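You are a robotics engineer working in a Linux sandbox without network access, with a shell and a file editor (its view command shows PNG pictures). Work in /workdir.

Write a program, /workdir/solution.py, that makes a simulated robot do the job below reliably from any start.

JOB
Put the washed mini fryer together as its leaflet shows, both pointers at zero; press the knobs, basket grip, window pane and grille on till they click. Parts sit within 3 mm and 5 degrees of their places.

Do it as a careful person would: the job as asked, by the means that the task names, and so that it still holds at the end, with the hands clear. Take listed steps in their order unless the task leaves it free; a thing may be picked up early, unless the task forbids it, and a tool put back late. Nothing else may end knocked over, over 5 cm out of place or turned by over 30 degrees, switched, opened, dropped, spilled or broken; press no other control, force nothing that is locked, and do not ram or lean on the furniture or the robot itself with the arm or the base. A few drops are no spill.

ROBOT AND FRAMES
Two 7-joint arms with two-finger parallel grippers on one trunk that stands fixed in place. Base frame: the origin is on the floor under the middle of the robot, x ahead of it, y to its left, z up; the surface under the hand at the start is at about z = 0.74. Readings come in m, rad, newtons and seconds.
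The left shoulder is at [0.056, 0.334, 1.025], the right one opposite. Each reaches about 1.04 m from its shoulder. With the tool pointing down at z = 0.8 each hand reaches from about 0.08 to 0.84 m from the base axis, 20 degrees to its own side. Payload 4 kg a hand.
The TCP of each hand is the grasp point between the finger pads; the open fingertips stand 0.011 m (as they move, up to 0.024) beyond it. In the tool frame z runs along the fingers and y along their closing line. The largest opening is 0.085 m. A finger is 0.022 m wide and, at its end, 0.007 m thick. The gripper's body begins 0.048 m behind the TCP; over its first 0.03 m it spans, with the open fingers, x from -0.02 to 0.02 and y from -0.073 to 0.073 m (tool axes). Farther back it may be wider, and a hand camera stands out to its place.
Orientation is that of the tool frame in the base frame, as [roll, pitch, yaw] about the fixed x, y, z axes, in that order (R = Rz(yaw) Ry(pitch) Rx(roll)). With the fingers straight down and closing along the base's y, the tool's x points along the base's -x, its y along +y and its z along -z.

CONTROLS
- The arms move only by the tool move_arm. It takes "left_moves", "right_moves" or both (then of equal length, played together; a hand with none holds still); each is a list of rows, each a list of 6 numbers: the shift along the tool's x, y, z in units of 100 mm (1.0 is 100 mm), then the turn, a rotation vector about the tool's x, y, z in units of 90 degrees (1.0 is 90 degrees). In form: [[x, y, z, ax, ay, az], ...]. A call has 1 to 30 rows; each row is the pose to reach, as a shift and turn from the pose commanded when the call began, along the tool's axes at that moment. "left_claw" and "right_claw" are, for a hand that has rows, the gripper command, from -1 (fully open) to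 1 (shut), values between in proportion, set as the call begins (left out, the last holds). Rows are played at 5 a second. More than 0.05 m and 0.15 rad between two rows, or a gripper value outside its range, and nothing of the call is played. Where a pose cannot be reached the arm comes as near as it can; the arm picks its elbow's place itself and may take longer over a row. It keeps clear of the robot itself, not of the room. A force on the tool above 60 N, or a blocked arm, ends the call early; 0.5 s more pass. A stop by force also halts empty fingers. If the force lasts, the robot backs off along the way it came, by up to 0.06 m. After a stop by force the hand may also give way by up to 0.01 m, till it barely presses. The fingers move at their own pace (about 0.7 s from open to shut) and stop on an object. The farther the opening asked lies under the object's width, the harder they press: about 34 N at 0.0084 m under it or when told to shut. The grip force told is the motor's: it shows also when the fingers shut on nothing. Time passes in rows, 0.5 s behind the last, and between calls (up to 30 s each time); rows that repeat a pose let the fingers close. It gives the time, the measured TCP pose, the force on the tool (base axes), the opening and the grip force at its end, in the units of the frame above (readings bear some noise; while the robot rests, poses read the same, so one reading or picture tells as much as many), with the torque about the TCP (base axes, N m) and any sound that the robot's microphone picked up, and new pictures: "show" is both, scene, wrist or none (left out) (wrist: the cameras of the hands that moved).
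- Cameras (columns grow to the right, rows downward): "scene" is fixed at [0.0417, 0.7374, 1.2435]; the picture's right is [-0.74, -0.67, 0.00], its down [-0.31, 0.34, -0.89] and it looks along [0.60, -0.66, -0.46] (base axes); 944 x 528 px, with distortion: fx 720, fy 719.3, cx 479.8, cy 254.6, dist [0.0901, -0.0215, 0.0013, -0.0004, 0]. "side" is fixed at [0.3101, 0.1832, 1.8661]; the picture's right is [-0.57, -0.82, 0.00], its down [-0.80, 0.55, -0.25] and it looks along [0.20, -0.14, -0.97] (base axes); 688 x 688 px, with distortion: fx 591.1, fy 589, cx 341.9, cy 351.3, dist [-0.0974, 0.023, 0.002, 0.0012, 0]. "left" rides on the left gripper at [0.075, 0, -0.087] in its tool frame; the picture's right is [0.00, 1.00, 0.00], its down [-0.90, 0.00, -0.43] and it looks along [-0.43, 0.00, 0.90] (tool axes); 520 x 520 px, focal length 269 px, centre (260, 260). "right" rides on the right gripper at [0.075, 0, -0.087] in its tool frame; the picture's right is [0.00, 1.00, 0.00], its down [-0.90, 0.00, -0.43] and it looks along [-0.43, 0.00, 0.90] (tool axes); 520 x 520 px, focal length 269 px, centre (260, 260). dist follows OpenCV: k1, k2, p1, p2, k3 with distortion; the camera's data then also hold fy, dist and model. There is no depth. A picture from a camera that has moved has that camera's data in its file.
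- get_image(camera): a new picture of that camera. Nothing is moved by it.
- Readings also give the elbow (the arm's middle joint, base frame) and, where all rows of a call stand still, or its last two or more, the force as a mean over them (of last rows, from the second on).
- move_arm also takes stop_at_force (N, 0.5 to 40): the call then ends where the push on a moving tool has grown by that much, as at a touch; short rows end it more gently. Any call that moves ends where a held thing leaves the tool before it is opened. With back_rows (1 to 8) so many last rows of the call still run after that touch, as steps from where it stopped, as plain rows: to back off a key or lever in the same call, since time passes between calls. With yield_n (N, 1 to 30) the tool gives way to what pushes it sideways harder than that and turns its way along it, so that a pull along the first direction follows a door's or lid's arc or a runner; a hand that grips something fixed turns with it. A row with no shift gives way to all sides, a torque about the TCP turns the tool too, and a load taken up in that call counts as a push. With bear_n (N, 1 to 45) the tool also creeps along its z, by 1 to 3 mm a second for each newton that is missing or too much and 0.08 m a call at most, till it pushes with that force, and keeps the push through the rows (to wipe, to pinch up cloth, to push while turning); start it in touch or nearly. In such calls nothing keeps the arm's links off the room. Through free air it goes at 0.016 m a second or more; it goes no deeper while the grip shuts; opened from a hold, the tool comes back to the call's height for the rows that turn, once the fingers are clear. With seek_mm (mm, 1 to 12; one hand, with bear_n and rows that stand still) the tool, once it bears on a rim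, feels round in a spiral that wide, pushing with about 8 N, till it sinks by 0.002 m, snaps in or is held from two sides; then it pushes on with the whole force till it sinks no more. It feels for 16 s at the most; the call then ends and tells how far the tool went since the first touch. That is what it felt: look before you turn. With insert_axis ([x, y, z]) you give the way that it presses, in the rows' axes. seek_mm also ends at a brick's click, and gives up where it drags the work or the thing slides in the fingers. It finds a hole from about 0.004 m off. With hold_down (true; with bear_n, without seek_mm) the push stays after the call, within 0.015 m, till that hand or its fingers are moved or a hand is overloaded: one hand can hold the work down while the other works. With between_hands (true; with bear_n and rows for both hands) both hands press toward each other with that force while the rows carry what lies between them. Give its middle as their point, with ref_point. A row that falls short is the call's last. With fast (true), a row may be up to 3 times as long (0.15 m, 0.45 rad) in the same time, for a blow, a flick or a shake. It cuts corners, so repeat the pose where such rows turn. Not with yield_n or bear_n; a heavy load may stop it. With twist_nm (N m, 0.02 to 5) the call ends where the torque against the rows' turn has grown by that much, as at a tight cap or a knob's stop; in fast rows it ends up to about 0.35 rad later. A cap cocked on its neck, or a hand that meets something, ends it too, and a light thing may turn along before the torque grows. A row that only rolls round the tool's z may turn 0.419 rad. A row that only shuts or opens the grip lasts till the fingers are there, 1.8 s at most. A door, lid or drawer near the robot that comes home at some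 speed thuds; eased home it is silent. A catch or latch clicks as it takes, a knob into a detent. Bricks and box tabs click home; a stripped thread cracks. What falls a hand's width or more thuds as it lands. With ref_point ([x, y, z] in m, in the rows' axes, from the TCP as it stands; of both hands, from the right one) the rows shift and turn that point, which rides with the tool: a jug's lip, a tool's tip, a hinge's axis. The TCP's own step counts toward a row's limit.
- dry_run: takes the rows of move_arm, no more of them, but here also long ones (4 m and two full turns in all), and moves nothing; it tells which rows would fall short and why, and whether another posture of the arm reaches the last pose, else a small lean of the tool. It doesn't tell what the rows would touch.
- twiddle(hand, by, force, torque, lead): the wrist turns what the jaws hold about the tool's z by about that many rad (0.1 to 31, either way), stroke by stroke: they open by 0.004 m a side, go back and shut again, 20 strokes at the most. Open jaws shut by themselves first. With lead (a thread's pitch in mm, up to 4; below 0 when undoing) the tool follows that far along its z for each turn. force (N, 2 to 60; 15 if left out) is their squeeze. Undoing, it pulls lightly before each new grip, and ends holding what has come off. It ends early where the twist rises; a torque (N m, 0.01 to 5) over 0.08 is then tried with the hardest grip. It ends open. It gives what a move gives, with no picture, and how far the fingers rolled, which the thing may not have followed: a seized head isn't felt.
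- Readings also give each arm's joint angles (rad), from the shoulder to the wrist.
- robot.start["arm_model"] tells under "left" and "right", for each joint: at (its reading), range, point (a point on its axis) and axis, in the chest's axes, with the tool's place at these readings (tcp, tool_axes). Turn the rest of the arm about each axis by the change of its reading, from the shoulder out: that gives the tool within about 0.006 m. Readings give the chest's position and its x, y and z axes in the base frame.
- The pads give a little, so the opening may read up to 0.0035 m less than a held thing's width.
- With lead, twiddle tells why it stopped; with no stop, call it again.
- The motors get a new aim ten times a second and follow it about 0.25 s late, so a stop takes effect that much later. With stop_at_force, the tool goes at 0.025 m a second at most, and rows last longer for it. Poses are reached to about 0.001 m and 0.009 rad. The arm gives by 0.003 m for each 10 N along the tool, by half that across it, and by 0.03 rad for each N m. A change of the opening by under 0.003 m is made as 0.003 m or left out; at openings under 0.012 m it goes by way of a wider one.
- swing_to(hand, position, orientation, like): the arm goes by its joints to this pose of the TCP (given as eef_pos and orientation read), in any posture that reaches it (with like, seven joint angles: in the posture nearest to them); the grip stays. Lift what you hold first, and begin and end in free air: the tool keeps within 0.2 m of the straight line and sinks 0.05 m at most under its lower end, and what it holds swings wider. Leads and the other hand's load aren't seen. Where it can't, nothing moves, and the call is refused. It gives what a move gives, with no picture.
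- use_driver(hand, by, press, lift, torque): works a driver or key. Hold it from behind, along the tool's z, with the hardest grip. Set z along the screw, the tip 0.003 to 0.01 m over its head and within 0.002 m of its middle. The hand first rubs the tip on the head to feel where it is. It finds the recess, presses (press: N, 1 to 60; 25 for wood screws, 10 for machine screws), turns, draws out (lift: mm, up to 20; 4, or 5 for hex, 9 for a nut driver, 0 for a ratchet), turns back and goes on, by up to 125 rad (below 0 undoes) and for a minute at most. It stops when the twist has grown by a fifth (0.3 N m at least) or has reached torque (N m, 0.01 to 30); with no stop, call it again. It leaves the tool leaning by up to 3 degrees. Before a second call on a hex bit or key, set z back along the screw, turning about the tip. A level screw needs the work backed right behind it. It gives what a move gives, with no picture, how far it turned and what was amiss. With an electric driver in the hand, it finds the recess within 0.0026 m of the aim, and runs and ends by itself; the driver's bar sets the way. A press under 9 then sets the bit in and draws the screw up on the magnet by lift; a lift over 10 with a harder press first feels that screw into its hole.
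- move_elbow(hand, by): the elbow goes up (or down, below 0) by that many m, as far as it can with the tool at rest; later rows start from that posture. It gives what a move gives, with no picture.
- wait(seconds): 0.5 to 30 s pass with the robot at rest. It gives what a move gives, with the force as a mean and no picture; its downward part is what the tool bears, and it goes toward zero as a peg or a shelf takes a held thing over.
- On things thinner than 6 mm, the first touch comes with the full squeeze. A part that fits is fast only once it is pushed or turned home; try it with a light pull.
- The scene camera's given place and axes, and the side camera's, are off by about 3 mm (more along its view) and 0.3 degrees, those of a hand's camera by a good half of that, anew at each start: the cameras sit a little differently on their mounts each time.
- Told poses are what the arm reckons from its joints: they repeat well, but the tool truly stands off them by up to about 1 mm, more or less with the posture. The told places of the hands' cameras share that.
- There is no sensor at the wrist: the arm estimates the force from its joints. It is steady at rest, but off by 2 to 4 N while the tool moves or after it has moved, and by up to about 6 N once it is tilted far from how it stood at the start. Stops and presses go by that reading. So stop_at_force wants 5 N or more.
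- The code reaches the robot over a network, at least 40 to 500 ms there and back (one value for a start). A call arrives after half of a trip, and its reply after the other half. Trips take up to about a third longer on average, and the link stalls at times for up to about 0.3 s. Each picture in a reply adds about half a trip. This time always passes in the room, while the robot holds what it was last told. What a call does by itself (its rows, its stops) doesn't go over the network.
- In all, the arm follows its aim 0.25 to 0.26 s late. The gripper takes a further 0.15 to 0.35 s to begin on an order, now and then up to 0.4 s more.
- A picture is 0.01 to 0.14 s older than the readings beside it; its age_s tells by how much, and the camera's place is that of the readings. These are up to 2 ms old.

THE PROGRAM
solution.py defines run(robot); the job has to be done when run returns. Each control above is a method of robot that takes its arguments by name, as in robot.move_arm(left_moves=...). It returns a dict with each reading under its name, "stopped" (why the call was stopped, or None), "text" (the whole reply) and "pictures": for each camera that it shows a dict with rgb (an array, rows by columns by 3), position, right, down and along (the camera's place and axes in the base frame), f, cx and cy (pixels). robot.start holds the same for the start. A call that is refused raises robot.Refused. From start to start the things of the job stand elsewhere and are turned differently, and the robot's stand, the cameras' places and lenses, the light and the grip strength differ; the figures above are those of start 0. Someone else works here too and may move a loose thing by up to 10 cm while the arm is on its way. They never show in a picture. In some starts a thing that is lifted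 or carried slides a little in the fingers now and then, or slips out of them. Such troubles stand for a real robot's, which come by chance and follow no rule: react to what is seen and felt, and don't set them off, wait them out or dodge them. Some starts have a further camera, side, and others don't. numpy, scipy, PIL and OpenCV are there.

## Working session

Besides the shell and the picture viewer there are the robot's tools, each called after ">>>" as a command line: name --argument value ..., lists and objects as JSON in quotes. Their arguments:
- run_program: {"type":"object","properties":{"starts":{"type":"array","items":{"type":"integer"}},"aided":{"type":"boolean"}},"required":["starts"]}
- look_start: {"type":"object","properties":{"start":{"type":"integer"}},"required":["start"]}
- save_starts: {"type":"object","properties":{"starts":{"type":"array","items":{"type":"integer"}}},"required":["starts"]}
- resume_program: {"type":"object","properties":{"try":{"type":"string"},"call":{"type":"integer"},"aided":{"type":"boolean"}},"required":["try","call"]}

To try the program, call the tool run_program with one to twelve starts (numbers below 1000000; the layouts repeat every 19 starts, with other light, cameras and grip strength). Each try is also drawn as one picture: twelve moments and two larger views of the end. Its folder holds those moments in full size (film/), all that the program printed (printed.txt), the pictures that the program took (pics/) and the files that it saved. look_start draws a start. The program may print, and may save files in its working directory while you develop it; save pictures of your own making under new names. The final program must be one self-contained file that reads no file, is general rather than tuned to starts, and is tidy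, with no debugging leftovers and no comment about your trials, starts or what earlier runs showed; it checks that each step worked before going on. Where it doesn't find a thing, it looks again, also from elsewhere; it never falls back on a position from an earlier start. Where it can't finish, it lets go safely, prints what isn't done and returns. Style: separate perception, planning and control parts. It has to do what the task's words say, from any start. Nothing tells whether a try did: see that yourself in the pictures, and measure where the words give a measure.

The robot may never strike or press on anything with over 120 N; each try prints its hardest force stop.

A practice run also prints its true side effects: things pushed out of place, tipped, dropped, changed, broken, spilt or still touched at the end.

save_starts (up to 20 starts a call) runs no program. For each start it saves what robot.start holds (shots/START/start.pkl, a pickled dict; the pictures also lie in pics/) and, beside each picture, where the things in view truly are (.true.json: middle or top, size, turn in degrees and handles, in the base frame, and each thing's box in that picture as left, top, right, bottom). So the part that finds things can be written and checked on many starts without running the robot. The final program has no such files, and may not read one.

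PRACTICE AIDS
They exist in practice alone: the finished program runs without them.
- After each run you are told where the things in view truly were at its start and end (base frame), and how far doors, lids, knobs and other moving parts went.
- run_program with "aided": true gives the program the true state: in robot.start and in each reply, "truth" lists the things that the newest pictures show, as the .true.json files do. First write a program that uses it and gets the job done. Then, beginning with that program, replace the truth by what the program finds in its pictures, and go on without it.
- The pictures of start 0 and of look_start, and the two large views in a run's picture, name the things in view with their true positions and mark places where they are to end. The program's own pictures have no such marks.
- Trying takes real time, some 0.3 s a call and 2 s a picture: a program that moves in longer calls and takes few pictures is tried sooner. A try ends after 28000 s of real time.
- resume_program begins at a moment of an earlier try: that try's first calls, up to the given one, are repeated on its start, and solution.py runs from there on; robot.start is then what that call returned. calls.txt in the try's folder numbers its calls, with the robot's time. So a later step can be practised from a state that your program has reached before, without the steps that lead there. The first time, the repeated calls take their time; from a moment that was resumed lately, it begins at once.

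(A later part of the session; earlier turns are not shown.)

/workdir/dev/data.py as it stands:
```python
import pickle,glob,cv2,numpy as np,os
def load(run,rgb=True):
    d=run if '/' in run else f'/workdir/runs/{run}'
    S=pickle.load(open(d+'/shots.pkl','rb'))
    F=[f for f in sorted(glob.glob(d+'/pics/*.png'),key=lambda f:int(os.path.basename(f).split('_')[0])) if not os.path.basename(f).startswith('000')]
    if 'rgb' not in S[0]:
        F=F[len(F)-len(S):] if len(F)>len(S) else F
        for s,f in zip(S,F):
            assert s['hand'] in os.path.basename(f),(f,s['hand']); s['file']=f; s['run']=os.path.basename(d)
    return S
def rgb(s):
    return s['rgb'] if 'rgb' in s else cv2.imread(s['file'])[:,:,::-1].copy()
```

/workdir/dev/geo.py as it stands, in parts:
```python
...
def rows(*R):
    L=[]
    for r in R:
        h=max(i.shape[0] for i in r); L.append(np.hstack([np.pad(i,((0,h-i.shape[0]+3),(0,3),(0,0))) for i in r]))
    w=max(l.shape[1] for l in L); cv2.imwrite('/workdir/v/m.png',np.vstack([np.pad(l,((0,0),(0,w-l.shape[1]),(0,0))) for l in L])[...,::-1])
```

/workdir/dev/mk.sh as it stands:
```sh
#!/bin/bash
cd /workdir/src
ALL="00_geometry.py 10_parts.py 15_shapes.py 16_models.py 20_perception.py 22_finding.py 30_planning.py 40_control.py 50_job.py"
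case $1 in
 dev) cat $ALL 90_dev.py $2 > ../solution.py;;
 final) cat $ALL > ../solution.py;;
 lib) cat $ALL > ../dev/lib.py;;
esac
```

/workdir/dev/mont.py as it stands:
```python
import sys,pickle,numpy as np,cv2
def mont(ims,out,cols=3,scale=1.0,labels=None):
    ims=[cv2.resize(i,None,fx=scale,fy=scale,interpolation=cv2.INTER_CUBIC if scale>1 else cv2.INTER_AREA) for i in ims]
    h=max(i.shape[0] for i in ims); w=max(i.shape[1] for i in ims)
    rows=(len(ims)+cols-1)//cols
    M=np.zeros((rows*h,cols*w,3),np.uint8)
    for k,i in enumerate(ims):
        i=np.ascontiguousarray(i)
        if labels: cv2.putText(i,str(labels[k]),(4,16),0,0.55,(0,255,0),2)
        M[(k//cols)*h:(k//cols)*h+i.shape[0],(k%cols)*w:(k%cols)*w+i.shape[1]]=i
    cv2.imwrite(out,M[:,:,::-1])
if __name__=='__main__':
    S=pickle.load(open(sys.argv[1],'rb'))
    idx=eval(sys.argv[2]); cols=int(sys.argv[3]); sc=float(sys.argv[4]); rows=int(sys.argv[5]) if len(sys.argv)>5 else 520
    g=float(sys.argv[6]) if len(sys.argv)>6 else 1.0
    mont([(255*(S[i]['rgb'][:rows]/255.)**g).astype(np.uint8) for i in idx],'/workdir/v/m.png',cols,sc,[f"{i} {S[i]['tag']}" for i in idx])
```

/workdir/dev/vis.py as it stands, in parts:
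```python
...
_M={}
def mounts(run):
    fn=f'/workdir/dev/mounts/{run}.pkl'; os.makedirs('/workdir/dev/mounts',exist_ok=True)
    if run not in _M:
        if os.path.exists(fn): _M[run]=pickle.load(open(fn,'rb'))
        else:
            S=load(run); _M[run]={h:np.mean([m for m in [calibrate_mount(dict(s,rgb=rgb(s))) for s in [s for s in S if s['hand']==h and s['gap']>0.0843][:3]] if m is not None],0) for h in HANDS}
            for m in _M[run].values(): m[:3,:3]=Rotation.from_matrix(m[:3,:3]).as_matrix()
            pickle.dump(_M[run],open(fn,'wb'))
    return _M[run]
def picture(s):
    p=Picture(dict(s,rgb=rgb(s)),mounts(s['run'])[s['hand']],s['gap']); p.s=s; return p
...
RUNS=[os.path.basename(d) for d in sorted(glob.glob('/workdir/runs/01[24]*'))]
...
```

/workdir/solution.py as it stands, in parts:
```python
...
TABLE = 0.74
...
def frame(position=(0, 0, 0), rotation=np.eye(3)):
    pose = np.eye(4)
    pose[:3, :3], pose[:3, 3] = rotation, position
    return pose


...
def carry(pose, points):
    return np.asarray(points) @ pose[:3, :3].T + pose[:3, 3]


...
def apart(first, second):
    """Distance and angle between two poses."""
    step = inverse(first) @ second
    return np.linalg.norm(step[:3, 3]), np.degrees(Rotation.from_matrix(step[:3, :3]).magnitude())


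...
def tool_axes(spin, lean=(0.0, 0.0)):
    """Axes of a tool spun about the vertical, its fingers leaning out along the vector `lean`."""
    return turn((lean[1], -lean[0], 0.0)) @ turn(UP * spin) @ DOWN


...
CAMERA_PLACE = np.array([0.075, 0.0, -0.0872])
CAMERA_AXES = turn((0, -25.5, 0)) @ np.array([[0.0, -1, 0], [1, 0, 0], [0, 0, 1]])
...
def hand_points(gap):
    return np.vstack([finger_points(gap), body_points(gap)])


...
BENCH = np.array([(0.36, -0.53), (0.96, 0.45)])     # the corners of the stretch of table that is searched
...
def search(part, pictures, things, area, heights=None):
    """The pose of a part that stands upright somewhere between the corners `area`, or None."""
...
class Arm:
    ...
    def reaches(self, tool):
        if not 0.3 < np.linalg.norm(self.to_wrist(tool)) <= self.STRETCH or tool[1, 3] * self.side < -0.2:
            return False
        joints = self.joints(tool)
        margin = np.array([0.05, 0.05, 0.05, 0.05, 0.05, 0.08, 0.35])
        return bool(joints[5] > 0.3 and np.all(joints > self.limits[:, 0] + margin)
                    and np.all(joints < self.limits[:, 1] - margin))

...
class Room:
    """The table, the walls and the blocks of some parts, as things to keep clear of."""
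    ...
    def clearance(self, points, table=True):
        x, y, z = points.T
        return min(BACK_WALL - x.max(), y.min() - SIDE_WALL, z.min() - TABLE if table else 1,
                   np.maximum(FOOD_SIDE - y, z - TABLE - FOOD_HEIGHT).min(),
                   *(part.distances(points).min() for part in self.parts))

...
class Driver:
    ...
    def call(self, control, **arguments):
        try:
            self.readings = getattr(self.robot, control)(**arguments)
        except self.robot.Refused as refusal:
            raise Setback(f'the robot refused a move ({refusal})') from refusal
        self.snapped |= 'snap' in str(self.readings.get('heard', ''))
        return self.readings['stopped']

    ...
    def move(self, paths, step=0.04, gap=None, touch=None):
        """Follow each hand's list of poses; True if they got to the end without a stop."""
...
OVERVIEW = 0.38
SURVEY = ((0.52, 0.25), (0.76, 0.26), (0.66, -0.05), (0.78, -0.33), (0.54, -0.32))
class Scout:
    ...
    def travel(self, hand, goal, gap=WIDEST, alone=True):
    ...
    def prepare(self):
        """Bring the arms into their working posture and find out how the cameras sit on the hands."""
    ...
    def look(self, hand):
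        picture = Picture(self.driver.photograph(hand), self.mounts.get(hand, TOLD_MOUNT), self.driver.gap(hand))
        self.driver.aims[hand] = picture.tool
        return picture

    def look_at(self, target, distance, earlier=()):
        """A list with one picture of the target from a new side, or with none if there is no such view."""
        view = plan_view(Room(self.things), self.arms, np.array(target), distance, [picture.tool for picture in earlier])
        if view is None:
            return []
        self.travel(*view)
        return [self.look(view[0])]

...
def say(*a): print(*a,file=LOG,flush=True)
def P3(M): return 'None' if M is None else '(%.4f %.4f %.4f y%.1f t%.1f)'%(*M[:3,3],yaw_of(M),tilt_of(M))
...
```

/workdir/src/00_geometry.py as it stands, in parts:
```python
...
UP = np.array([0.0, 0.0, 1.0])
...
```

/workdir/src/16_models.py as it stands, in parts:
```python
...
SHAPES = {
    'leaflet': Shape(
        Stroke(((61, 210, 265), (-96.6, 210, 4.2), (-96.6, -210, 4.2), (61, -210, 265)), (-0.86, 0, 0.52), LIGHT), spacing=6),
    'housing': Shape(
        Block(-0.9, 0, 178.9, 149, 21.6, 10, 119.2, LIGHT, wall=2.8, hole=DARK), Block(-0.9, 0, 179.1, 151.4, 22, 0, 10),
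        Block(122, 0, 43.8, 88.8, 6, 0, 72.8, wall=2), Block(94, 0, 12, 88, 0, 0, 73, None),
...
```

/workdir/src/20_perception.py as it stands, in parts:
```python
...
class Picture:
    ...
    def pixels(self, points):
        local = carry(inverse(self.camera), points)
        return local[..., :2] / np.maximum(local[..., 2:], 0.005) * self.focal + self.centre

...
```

View /workdir/v/a.png

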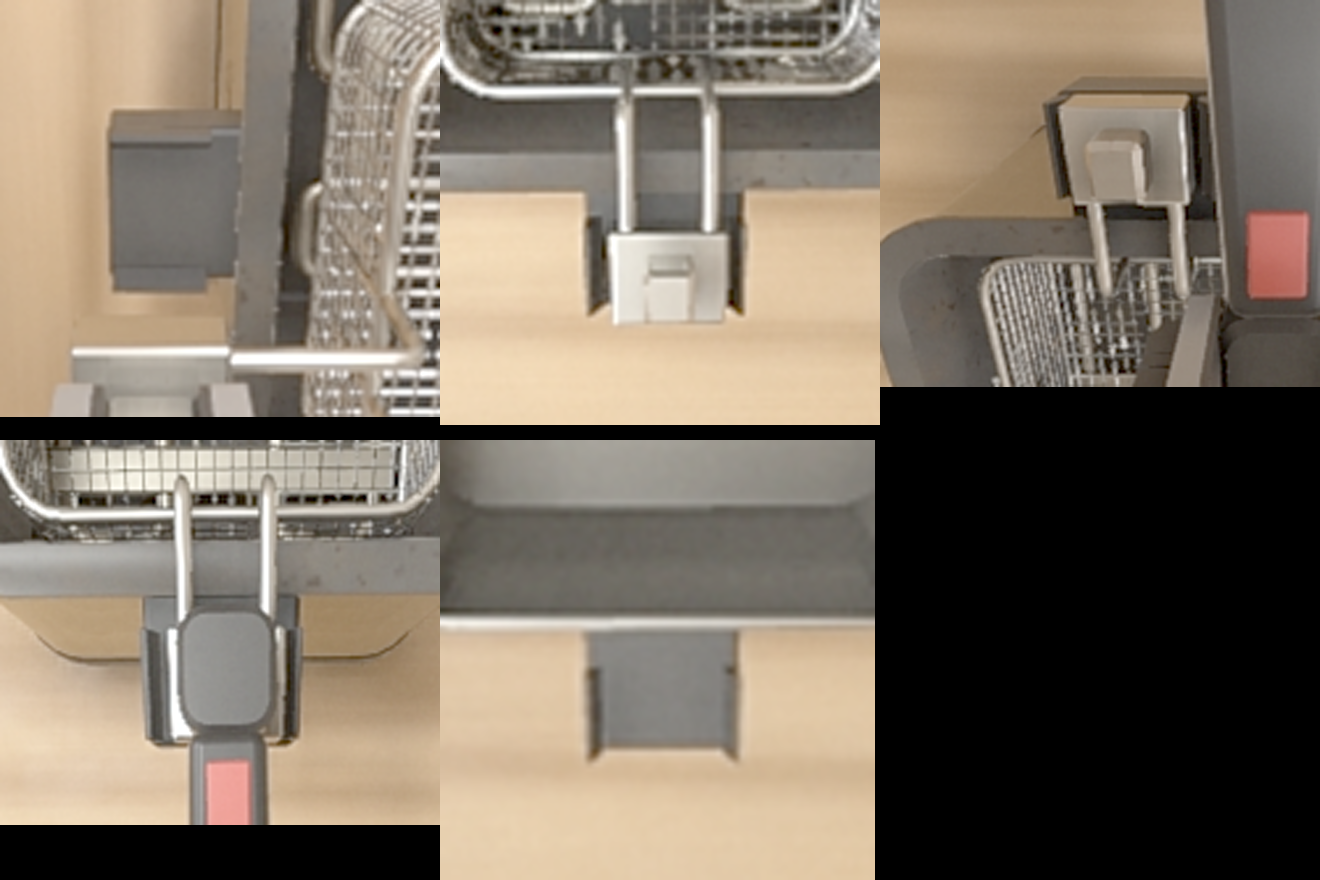

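```bash
cd /workdir; for d in runs/00[2-9]* runs/010*; do python3 - <<E
import pickle
try:
    S=pickle.load(open('$d/shots.pkl','rb')); print('$d',len(S),[s.get('tag',s.get('why')) for s in S][:30])
except Exception as e: print('$d',e)
E
done | cut -c1-420; head -40 runs/003_start0/solution.py | tail -5; tail -25 runs/003_start0/solution.py
```

```text
runs/002_start0 7 ['leaf_all', 'leaf', 'leaf', 'leaf', 'leaf', 'leaf', 'leaf']
runs/003_start0 33 ['leaf', 'leaf', 'hous', 'hsock', 'hsock', 'hbrk', 'hbrk', 'hbrk', 'heat', 'heat', 'heat', 'heat', 'cov', 'cov', 'cov', 'cov', 'cov', 'pane', 'pane', 'grille', 'grille', 'pan', 'pan', 'bask', 'bask', 'bask', 'bask', 'grip', 'grip', 'knob']
runs/004_start0 58 ['hous', 'hous', 'hous', 'hsock', 'hsock', 'hsock', 'hsock', 'hsock', 'hbrk', 'hbrk', 'hbrk', 'hbrk', 'hbrk', 'heat', 'heat', 'heat', 'heat', 'heat2', 'heat2', 'cov', 'cov', 'cov', 'cov', 'cwell', 'cwell', 'cwell', 'cwin', 'cwin', 'pane', 'pane']
runs/005_start0 20 ['enamel oil pan', 'enamel oil pan', 'pan held', 'enamel oil pan', 'enamel oil pan', 'enamel oil pan', 'pan', 'enamel oil pan', 'enamel oil pan', 'heating unit', 'heating unit', 'heating unit', 'heating unit', 'heating unit', 'heating unit', 'heat', 'heating unit', 'heating unit', 'heating unit', 'heat']
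runs/006_start0 17 ['enamel oil pan', 'enamel oil pan', 'pan held', 'pan held', 'enamel oil pan', 'enamel oil pan', 'pan', 'enamel oil pan', 'enamel oil pan', 'mini fryer housing', 'heating unit', 'heating unit', 'heating unit', 'heat', 'heating unit', 'heating unit', 'heat']
runs/007_start0 15 ['heating unit', 'pointer knob', 'pointer knob', 'k', 'pointer knob', 'pointer knob', 'pointer knob', 'heating unit', 'pointer knob', 'pointer knob', 'k', 'pointer knob', 'pointer knob', 'pointer knob', 'heating unit']
runs/008_start0 23 ['pointer knob', 'pointer knob', 'heating unit', 'pointer knob', 'pointer knob', 'heating unit', 'pointer knob', 'small mesh basket', 'b', 'small mesh basket', 'small mesh basket', 'b', 'small mesh basket', 'small mesh basket', 'small mesh basket', 'basket grip', 'basket grip', 'g', 'basket grip', 'basket grip', 'basket grip', 'small mesh basket', 'g']
runs/009_start0 23 ['mini fryer cover', 'mini fryer cover', 'mini fryer cover', 'c', 'mini fryer cover', 'mini fryer cover', 'window pane', 'held', 'window pane', 'p', 'window pane', 'p', 'window pane', 'window pane', 'mini fryer cover', 'grease filter pad', 'pad', 'pad', 'grease filter pad', 'grease filter pad', 'grease filter pad', 'pad', 'grease filter pad']
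runs/010_start0 23 ['board', 'charcoal filter pad', 'charcoal filter pad', 'board', 'charcoal filter pad', 'charcoal filter pad', 'pad', 'charcoal filter pad', 'rake', 'rake', 'rake', 'vent grille', 'vent grille', 'vent grille', 'held', 'vent grille', 'p', 'vent grille', 'p', 'vent grille', 'vent grille', 'mini fryer cover', 'end']
        pickle.dump(s.shots,open(name,'wb'))
def campose(c,yaw,tilt):
    M=down([0,0,0],yaw,tilt); M[:3,3]=np.array(c)-M[:3,:3]@CAM; return M
def lookat(target,dist,yaw,tilt,row=170):
    R=down([0,0,0],yaw,tilt)[:3,:3]
    view('right','cov',[0.509,-0.413,0.77],0.2,6,-5)
    view('right','cov',[0.555,-0.409,0.77],0.15,6,-10)
    view('right','cov',[0.46,-0.417,0.76],0.14,6,0)
    view('right','cov',[0.509,-0.413,0.77],0.2,6,35)
    view('right','cov',[0.509,-0.413,0.77],0.2,96,40)
    view('right','pane',[0.713,-0.368,0.75],0.14,19,0)
    view('right','pane',[0.713,-0.368,0.75],0.14,90,35)
    view('right','grille',[0.89,-0.376,0.75],0.14,0,10)
    view('right','grille',[0.89,-0.376,0.75],0.15,0,40)
    u=b.pose('right'); u[2,3]=1.05; b.go('right',u)
    b.go('right',down([0.45,-0.35,1.1]))
    view('left','pan',[0.553,0.147,0.82],0.24,5,-5)
    view('left','pan',[0.553,0.147,0.80],0.24,5,40)
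    view('left','bask',[0.493,0.341,0.81],0.2,22,-5)
    view('left','bask',[0.425,0.313,0.82],0.13,22,-5)
    view('left','bask',[0.425,0.313,0.82],0.14,22,40)
    view('left','bask',[0.47,0.33,0.80],0.2,-68,40)
    view('left','grip',[0.651,0.302,0.755],0.16,0,-5)
    view('left','grip',[0.651,0.302,0.755],0.16,-60,25)
    view('left','knob',[0.701,0.217,0.755],0.13,0,-5)
    view('left','knob',[0.701,0.217,0.755],0.14,-70,30)
    view('left','pads',[0.79,0.28,0.755],0.17,-18,0)
    view('left','pads',[0.79,0.28,0.755],0.17,-18,40)
    u=b.pose('left'); u[2,3]=1.05; b.go('left',u)
    b.save()
```

```bash
cd /workdir/dev; python3 - <<'E'
import pickle,numpy as np
from mont import mont
S=pickle.load(open('/workdir/runs/002_start0/shots.pkl','rb'))[1:]+pickle.load(open('/workdir/runs/003_start0/shots.pkl','rb'))[:2]
print(S[0].keys())
mont([s['rgb'][:330] for s in S],'/workdir/v/a.png',3,0.9,labels=list(range(len(S))))
E
```

```text
dict_keys(['position', 'right', 'down', 'along', 'f', 'cx', 'cy', 'age_s', 'rgb', 'tag', 'cam', 'truth', 'tool'])
```

View /workdir/v/a.png

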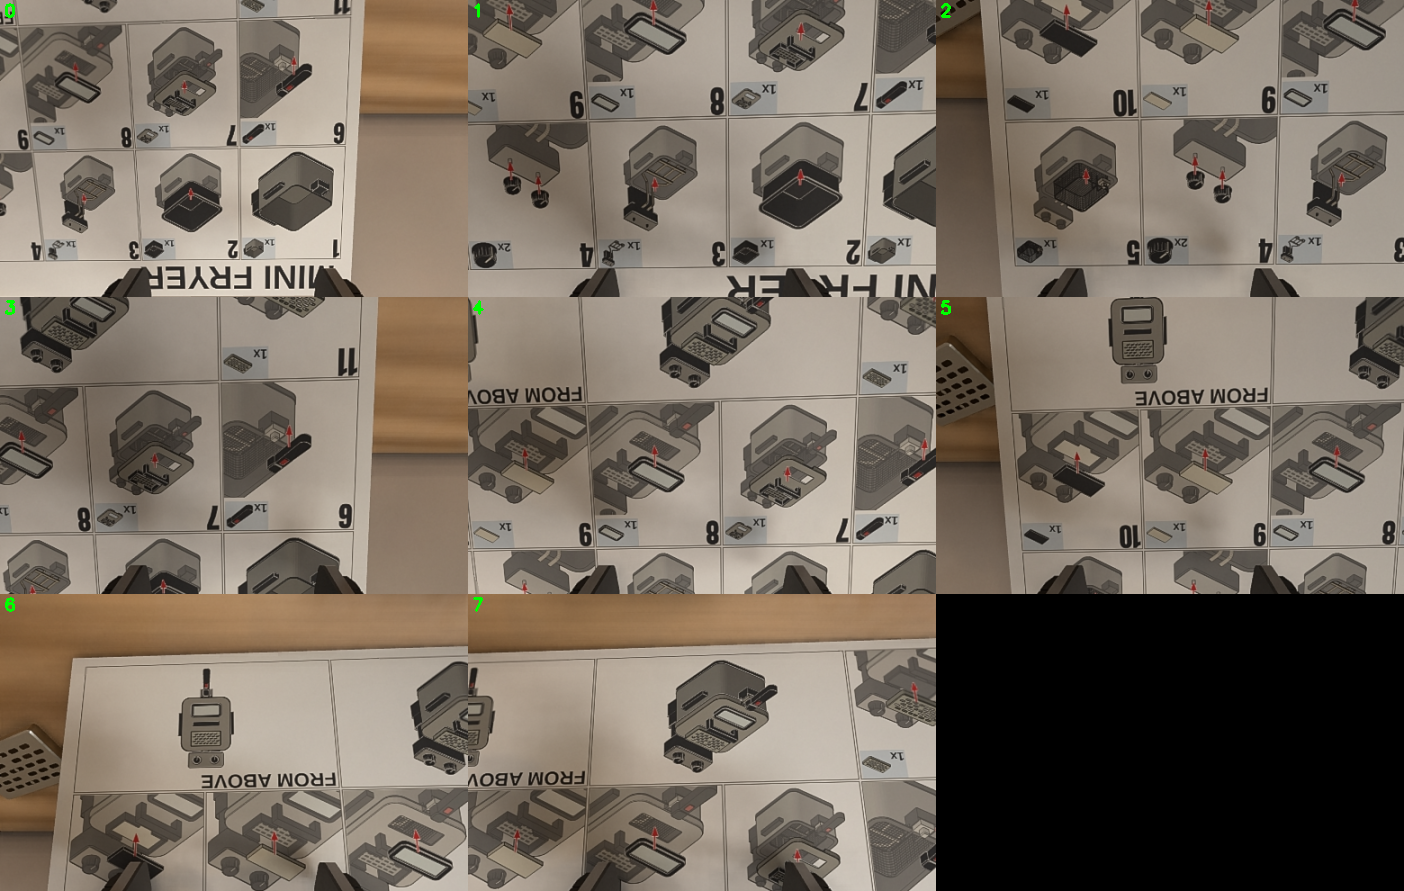

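```bash
cd /workdir/dev; cat > r2.py <<'E'
from vis import *
for run in RUNS[3:]:
    S=load(run); rows=[]
    for s in S:
        T={t['name']:t for t in s['truth']}
        h=T.get('small mesh basket'); 
        if h and abs(h['centre'][1]+0.05)<0.01 and h['centre'][2]<0.84:
            r=(s['part'][-5:],round(h['centre'][0]*1e3),round(h['centre'][1]*1e3),round(h['centre'][2]*1e3),h['tilt'])
            if not rows or rows[-1][1:]!=r[1:]: rows.append(r)
    print(run[9:],' '.join('%s:%d,%d,%d,t%d'%r for r in rows))
E
python3 r2.py; grep -A22 '===== basket c' ../runs/016_start43/log.txt | tail -12 | cut -c1-150
```

```text
35 asket:557,-50,835,t1  grip:556,-50,835,t1 rille:555,-50,835,t1
20 asket:557,-50,835,t1  grip:557,-51,835,t1
21 asket:556,-49,835,t1  grip:556,-51,835,t1
22 asket:558,-49,835,t1
24 asket:557,-50,835,t1  grip:556,-50,835,t1 cover:556,-50,836,t1 cover:551,-51,836,t1 cover:552,-51,836,t1
25 asket:556,-48,835,t1  grip:556,-50,835,t1  pane:556,-49,835,t1 r pad:555,-49,835,t1
26 asket:557,-50,835,t1 rille:556,-50,835,t1
28 asket:557,-49,835,t1  grip:556,-50,835,t1 rille:555,-50,835,t1
29 asket:557,-50,835,t1  grip:556,-51,835,t1 cover:555,-51,836,t1
31 asket:563,-51,835,t1 asket:562,-51,835,t1 asket:555,-50,835,t1  grip:554,-51,835,t1
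32 asket:557,-50,835,t1  grip:556,-51,835,t1 cover:556,-51,836,t1 cover:556,-51,835,t1  pane:555,-51,835,t1
33 asket:557,-50,835,t1 r pad:556,-50,835,t1 rille:555,-50,835,t1
34 asket:557,-49,836,t1  grip:557,-50,836,t1 cover:556,-50,835,t1  pane:556,-50,836,t1
    follow take basket 0.90 seen 0.93 [-0.4  0.7 -0.2] a0.0
124 310 shift<take<bring  l [0.4101, 0.3525, 0.8659] n3 F[0.7, 0.2, 1.5] g32.3/0 E0.30/0.04  
125 312 lower<take<bring {'stop_at_force': 7} l [0.4098, 0.352, 0.847] n6 F[-0.3, -0.4, 0.6] g32.3/0 E0.30/0.04  
126 314 grip<take<bring  l [0.41, 0.352, 0.8472] n1 F[-0.4, -0.6, 0.9] g13.9/36 E0.30/0.04  
127 316 rise<convey<insert  l [0.4099, 0.3521, 0.872] n3 F[0.3, -0.9, -0.9] g13.9/36 E0.30/0.04  
128 320 convey<insert<bring  l [0.4786, -0.0515, 0.983] n20 F[-1.4, -0.1, 0.4] g13.9/36 E0.13/0.03  
129 PIC l check_hold<insert<bring
  GAUGE 0.82 d[-0.2  0.1 -1. ] a0.5 
    follow check_host oil pan 0.76 seen 0.32 [0.8 1.  0. ] a0.1
130 324 insert<bring<fit  l [0.4798, -0.0506, 0.9766] n3 F[-0.2, -0.1, 0.4] g13.9/35 E0.13/0.03  
131 329 lower<insert<bring {'stop_at_force': 7} l [0.4799, -0.0502, 0.8973] n22 F[-1.1, 1.2, 4.5] g13.9/36 E0.11/0.04  
132 331 grip<release<insert  l [0.4798, -0.0501, 0.8973] n1 F[-0.4, 0.4, 0.1] g20.5/0 E0.11/0.04  
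```

```bash
cd /workdir; cat > dev/h_leaf.py <<'E'
def leaf(A):
    A.prepare()
    for spot in ((0.76,0.1),(0.74,-0.2)): pass
    pics=sum([A.look_at((*s,TABLE),OVERVIEW) for s in SURVEY],[])
    for th in A.things:
        if th.kind_name in('leaflet','housing','heater'): th.pose=search(th,pics,A.things,BENCH)
    L=A.things[-1].pose; n=L[:3,:3]@np.array([-0.856,0,0.517]); up=L[:3,:3]@np.array([0.517,0,0.856]); o=carry(L,(-0.0966,0,0.0042))
    room=Room(A.things[:-1]); pts=hand_points(0.0); rng=np.random.default_rng(0); lp=A.things[-1]
    for y,s in ((-0.128,0.045),(-0.128,0.03),(0.16,0.135),(0.03,0.045),(0.16,0.215)):
        T=o+up*s+L[:3,1]*y; opts=[]
        for _ in range(30000):
            ax=tool_axes(rng.uniform(0,360),rng.uniform(-60,60,2)); sight=CAMERA_AXES@(rng.uniform(-.3,.3),rng.uniform(-.55,-.1),1); d=rng.uniform(0.04,0.14)
            tool=frame(T-ax@(sight*d+CAMERA_PLACE),ax); v=ax@sight; c=-v@n/np.linalg.norm(v)
            if c>0.6: opts.append((d/c**0.7,tool))
        hand='left' if y>0 else 'right'; done=[]
        for q,tool in sorted(opts,key=lambda o:o[0]):
            P=carry(tool,pts)
            if ((P-o)@n).min()>0.014 and room.clearance(P)>0.012 and A.arms[hand].reaches(tool) and A.arms[hand].reaches(frame(n*0.07)@tool) and all(apart(tool,t)[1]>15 for t in done):
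                say('VIEW',q,P3(tool)); A.travel(hand,frame(n*0.07)@tool,0.0); A.driver.move({hand:[tool]},step=0.01,touch=8); A.driver.call('wait',seconds=0.5); A.look(hand); A.driver.move({hand:[frame(n*0.07)@tool]}); done.append(tool)
                if len(done)==2: break
HOOKS.append(leaf)
E
bash dev/mk.sh dev ../dev/h_leaf.py; python3 -c "import ast;ast.parse(open('solution.py').read())"
```

```text
(no output)
```

>>> run_program --starts '[0]'

```text
start 0: the program ran to its end; ended at 58 s after 18 calls; force stops 1, the hardest at 60 N; side effects: mini head is still touched; picture: runs/017_start0/film.png
truly, at the start (base frame, m): enamel oil pan middle [0.553, 0.147, 0.786], turned -85.0 degrees; heating unit middle [0.556, -0.228, 0.809], turned -84.0 degrees; small mesh basket middle [0.493, 0.341, 0.786], turned -68.0 degrees; mini fryer cover middle [0.509, -0.413, 0.767], turned -84.0 degrees; grease filter pad middle [0.776, 0.225, 0.756], turned -108.0 degrees; charcoal filter pad middle [0.81, 0.335, 0.756], turned -108.0 degrees; pointer knob middle [0.701, 0.217, 0.748], turned -96.0 degrees; pointer knob middle [0.699, 0.125, 0.748], turned -97.0 degrees; basket grip middle [0.651, 0.302, 0.749], turned 178.0 degrees; window pane middle [0.713, -0.368, 0.746], turned -71.0 degrees; vent grille middle [0.89, -0.376, 0.746], turned -71.0 degrees; mini fryer housing middle [0.603, -0.05, 0.803], turned -90.0 degrees; golden spring roll middle [0.546, 0.495, 0.755], turned -3.0 degrees; golden spring roll middle [0.543, 0.543, 0.755], turned 2.0 degrees; small nugget middle [0.641, 0.503, 0.754], turned 4.0 degrees
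truly, at the end (base frame, m): enamel oil pan middle [0.553, 0.147, 0.786], turned -85.0 degrees; heating unit middle [0.556, -0.228, 0.808], turned -84.0 degrees; small mesh basket middle [0.493, 0.341, 0.786], turned -68.0 degrees; mini fryer cover middle [0.509, -0.413, 0.767], turned -84.0 degrees; grease filter pad middle [0.776, 0.225, 0.756], turned -108.0 degrees; charcoal filter pad middle [0.81, 0.335, 0.756], turned -108.0 degrees; pointer knob middle [0.701, 0.217, 0.748], turned -96.0 degrees; pointer knob middle [0.699, 0.125, 0.748], turned -97.0 degrees; basket grip middle [0.651, 0.302, 0.749], turned 178.0 degrees; window pane middle [0.713, -0.368, 0.746], turned -71.0 degrees; vent grille middle [0.89, -0.376, 0.746], turned -71.0 degrees; mini fryer housing middle [0.603, -0.05, 0.803], turned -90.0 degrees; mini fryer leaflet middle [0.894, -0.069, 0.873], turned -88.0 degrees; golden spring roll middle [0.546, 0.495, 0.755], turned -3.0 degrees; golden spring roll middle [0.543, 0.543, 0.755], turned 2.0 degrees; small nugget middle [0.641, 0.503, 0.754], turned 4.0 degrees
lution.py", line 1203, in travel
    raise Setback(f'the {hand} arm was stopped on its way')
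<run_path>.Setback: the right arm was stopped on its way
```

```bash
cd /workdir; grep -A6 -B3 VIEW runs/017_start0/log.txt | cut -c1-260; python3 -c "
import pickle
S=pickle.load(open('runs/017_start0/shots.pkl','rb'))"; tail -3 runs/017_start0/calls.txt | cut -c1-300
```

```text
  SEARCH housing (0.5933 -0.0510 0.7399 y0.2 t0.2)
  SEARCH heating unit (0.5562 -0.2289 0.7406 y6.1 t0.2)
  SEARCH leaflet (0.8937 -0.0693 0.7401 y1.6 t0.1)
VIEW 0.07804372968077986 (0.7747 -0.1368 0.7879 y-53.8 t142.5)
18 58 travel<leaf  r [0.7158, -0.1374, 0.855] n16 F[1.7, -0.7, 4.7] g9.6/0 E-0.35/0.04 STOP  15 (right hand): the force on the tool passed its limit at 60 N (the readings are from after the stop) 
  SETBACK the right arm was stopped on its way
Traceback (most recent call last):
  File "solution.py", line 1620, in run
    if HOOKS: HOOKS[0](A)
              ~~~~~~~~^^^
  File "solution.py", line 1642, in leaf
    say('VIEW',q,P3(tool)); A.travel(hand,frame(n*0.07)@tool,0.0); A.driver.move({hand:[tool]},step=0.01,touch=8); A.driver.call('wait',seconds=0.5); A.look(hand); A.driver.move({hand:[frame(n*0.07)@tool]}); done.append(tool)
                            ~~~~~~~~^^^^^^^^^^^^^^^^^^^^^^^^^^^^^
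  File "solution.py", line 1203, in travel
    raise Setback(f'the {hand} arm was stopped on its way')
<run_path>.Setback: the right arm was stopped on its way

END cpu 21 wall 82
16 35.2 s move_arm
17 35.4 s get_image
18 57.6 s move_arm
```

View /workdir/runs/017_start0/film.png

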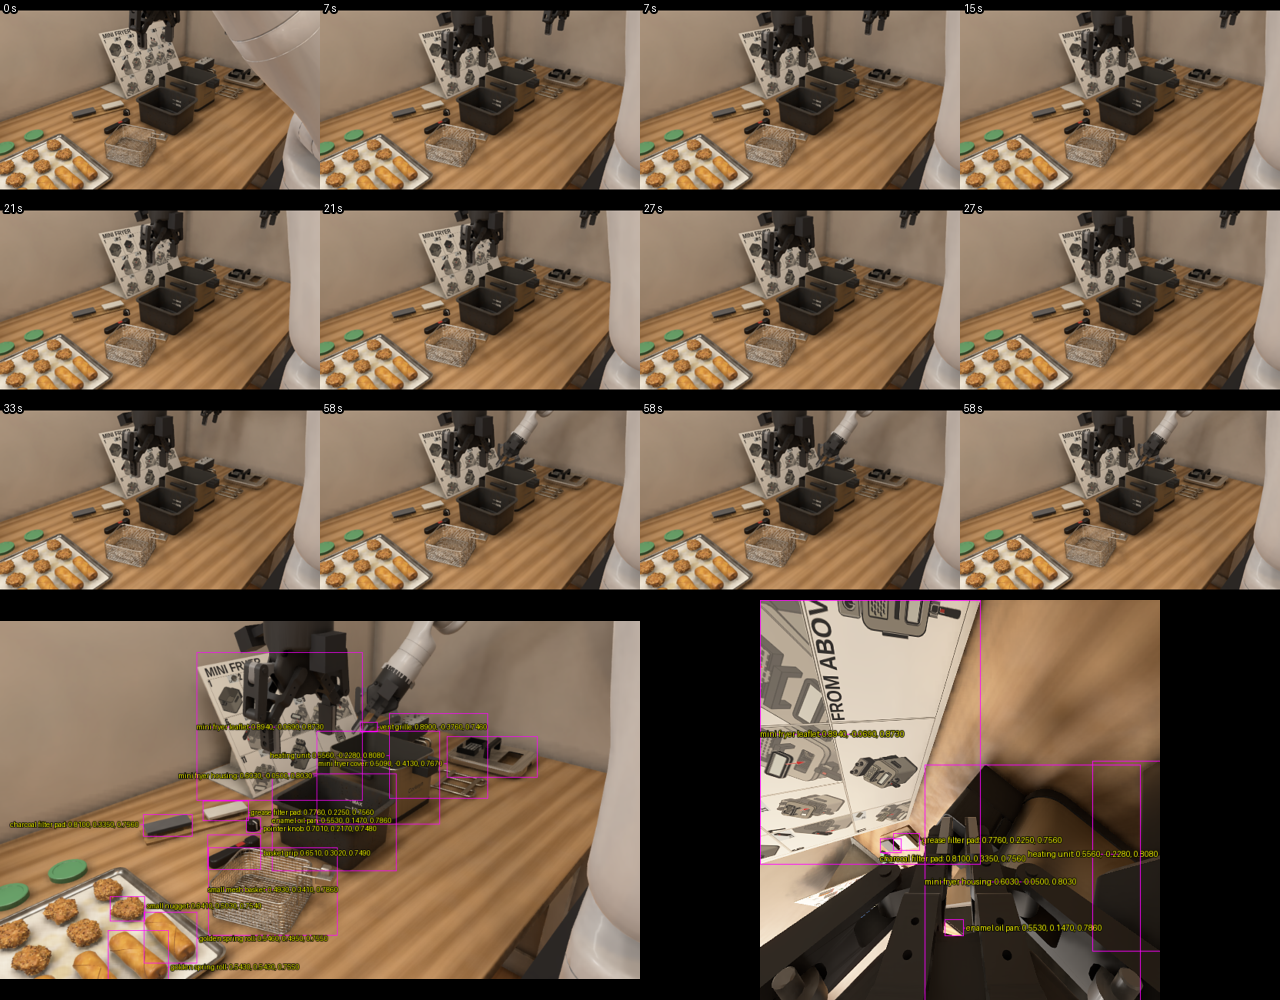

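```bash
cd /workdir; python3 - <<'E'
s=open('dev/h_leaf.py').read()
s=s.replace("A.arms[hand].reaches(frame(n*0.07)@tool) and","A.arms[hand].reaches(frame(off)@tool) and all(room.clearance(P+off*k/5)>0.02 for k in range(1,6)) and").replace("frame(n*0.07)@tool","frame(off)@tool").replace("    room=Room","    off=n*0.03+UP*0.05\n    room=Room")
s=s.replace("if th.kind_name in('leaflet','housing','heater'): th.pose","th.pose")
s=s.replace("for th in A.things:","for th in [t for k in SHAPES for t in A.things if t.kind_name==k]:")
open('dev/h_leaf.py','w').write(s)
E
bash dev/mk.sh dev ../dev/h_leaf.py
```

```text
(no output)
```

>>> run_program --starts '[0]'

```text
start 0: the program ran to its end; ended at 176 s after 69 calls; force stops 0; side effects: none; picture: runs/018_start0/film.png
truly, at the start (base frame, m): enamel oil pan middle [0.553, 0.147, 0.786], turned -85.0 degrees; heating unit middle [0.556, -0.228, 0.809], turned -84.0 degrees; small mesh basket middle [0.493, 0.341, 0.786], turned -68.0 degrees; mini fryer cover middle [0.509, -0.413, 0.767], turned -84.0 degrees; grease filter pad middle [0.776, 0.225, 0.756], turned -108.0 degrees; charcoal filter pad middle [0.81, 0.335, 0.756], turned -108.0 degrees; pointer knob middle [0.701, 0.217, 0.748], turned -96.0 degrees; pointer knob middle [0.699, 0.125, 0.748], turned -97.0 degrees; basket grip middle [0.651, 0.302, 0.749], turned 178.0 degrees; window pane middle [0.713, -0.368, 0.746], turned -71.0 degrees; vent grille middle [0.89, -0.376, 0.746], turned -71.0 degrees; mini fryer housing middle [0.603, -0.05, 0.803], turned -90.0 degrees; golden spring roll middle [0.546, 0.495, 0.755], turned -3.0 degrees; golden spring roll middle [0.543, 0.543, 0.755], turned 2.0 degrees; small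 nugget middle [0.641, 0.503, 0.754], turned 4.0 degrees
truly, at the end (base frame, m): enamel oil pan middle [0.553, 0.147, 0.786], turned -85.0 degrees; heating unit middle [0.556, -0.228, 0.809], turned -84.0 degrees; small mesh basket middle [0.493, 0.341, 0.786], turned -68.0 degrees; mini fryer cover middle [0.509, -0.413, 0.767], turned -84.0 degrees; grease filter pad middle [0.776, 0.225, 0.756], turned -108.0 degrees; charcoal filter pad middle [0.81, 0.335, 0.756], turned -108.0 degrees; pointer knob middle [0.701, 0.217, 0.748], turned -96.0 degrees; pointer knob middle [0.699, 0.125, 0.748], turned -97.0 degrees; basket grip middle [0.651, 0.302, 0.749], turned 178.0 degrees; window pane middle [0.713, -0.368, 0.746], turned -71.0 degrees; vent grille middle [0.89, -0.376, 0.746], turned -71.0 degrees; mini fryer leaflet middle [0.894, -0.069, 0.873], turned -88.0 degrees; mini fryer housing middle [0.603, -0.05, 0.803], turned -90.0 degrees; drying board middle [0.793, 0.28, 0.746], turned -108.0 degrees
```

```bash
cd /workdir/dev; cat > r4.py <<'E'
from vis import *
S=load('018_start0'); _M['018_start0']=pickle.load(open('/workdir/runs/018_start0/mounts.pkl','rb'))
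L=S[-1]['poses']['leaflet'][0]; up=L[:3,:3]@np.array([0.517,0,0.856]); o=carry(L,(-0.0966,0,0.0042))
out=[]; R=[]
for s,(y,h) in zip(S[5:],[t for t in ((-0.128,0.045),(-0.128,0.045),(0.16,0.135),(0.03,0.045),(0.16,0.215)) for _ in (0,1)]):
    p=picture(s); u=(np.arange(800)-400)*0.0001
    P=o+up*(h-u[:,None,None])+L[:3,1]*(y-u[None,:,None]); px=p.pixels(P).astype(np.float32)
    im=cv2.remap(p.rgb,px,None,cv2.INTER_CUBIC); R.append(im); out.append(np.clip(im*1.2,0,255).astype(np.uint8))
pickle.dump(R,open('leafrect.pkl','wb'))
mont([out[i] for i in (0,1,2,4,5,6)],'/workdir/v/a.png',3,0.6)
E
python3 r4.py
```

```text
Traceback (most recent call last):
  File "/workdir/dev/r4.py", line 2, in <module>
    S=load('018_start0'); _M['018_start0']=pickle.load(open('/workdir/runs/018_start0/mounts.pkl','rb'))
                          ^^
NameError: name '_M' is not defined. Did you mean: 'MM'?
```

View /workdir/v/a.png

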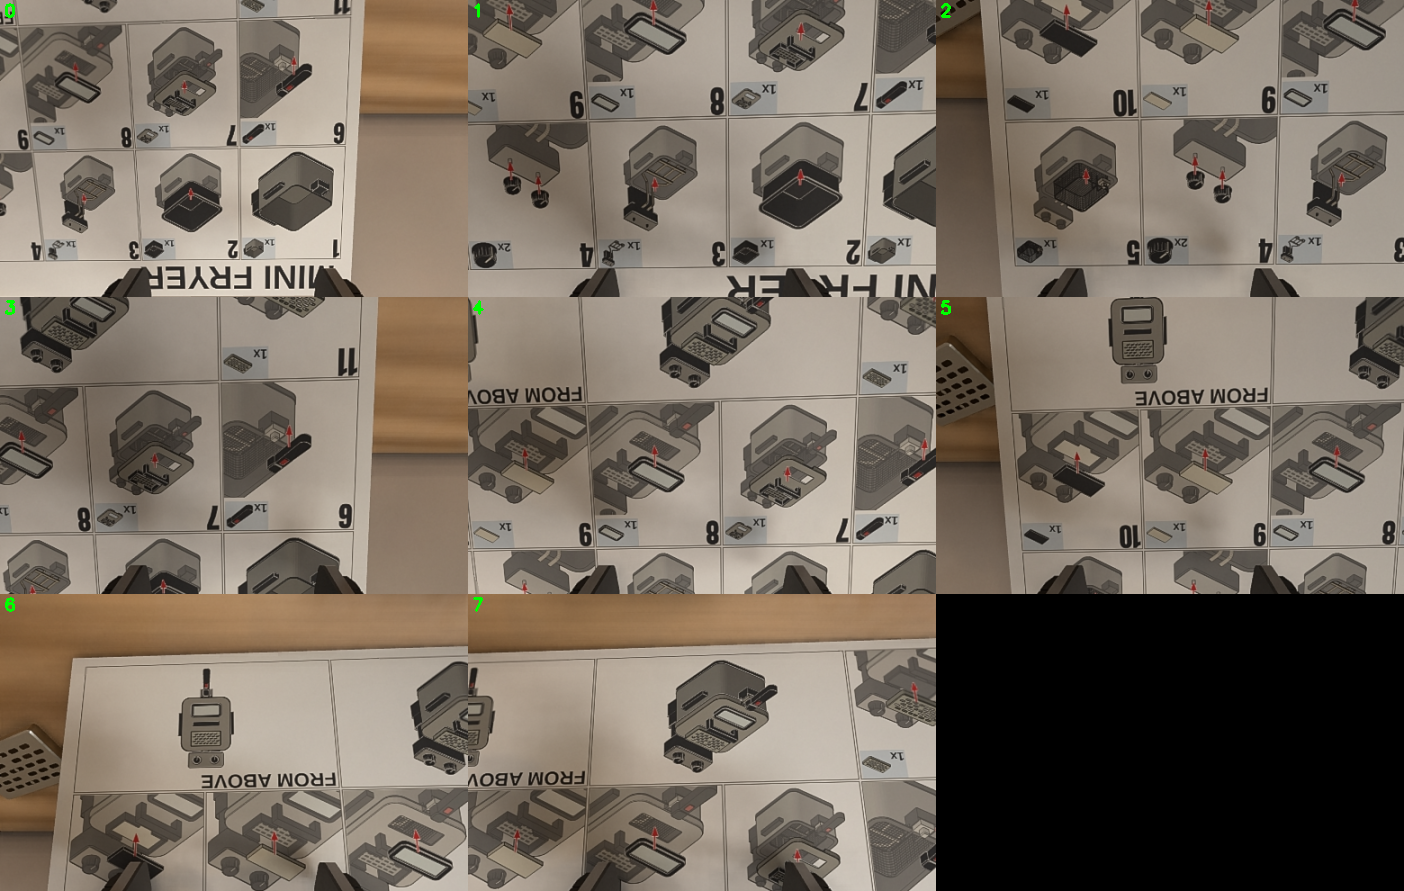

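```bash
cd /workdir/dev; sed -i "s#^S=load('018_start0'); _M.*#S=load('018_start0')#" r4.py; python3 - <<'E'
s=open('vis.py').read()
s=s.replace("    if run not in _M:\n","    if os.path.exists(f'/workdir/runs/{run}/mounts.pkl'): fn=f'/workdir/runs/{run}/mounts.pkl'\n    if run not in _M:\n")
open('vis.py','w').write(s)
E
python3 r4.py && echo ok
```

```text
ok
```

View /workdir/v/a.png

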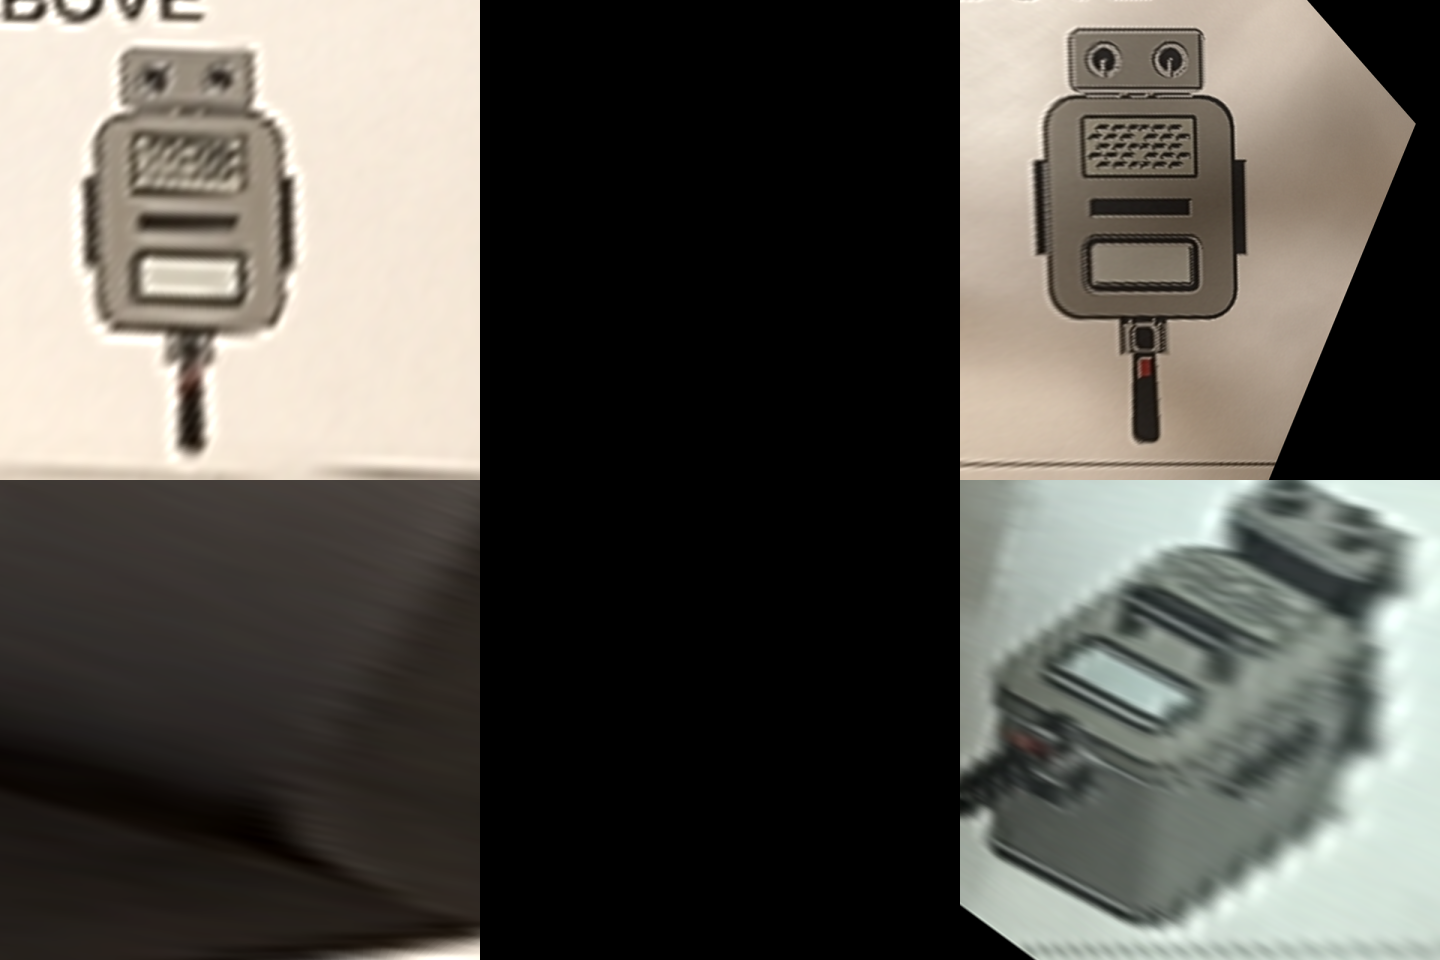

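```bash
cd /workdir/dev; sed -i 's/S\[5:\]/S[7:]/; s/^mont.*//' r4.py; cat >> r4.py <<'E'
from PIL import Image
a=[cv2.resize(np.clip(R[i]*1.5,0,255).astype(np.uint8)[420:780,200:420],None,fx=2.2,fy=2.2,interpolation=cv2.INTER_CUBIC) for i in (0,2)]
b=np.clip(R[4]*1.3,0,255).astype(np.uint8)[:792,100:700]
cv2.imwrite('/workdir/v/a.png',np.hstack(a+[b])[:,:,::-1])
E
python3 r4.py && echo ok
```

```text
ok
```

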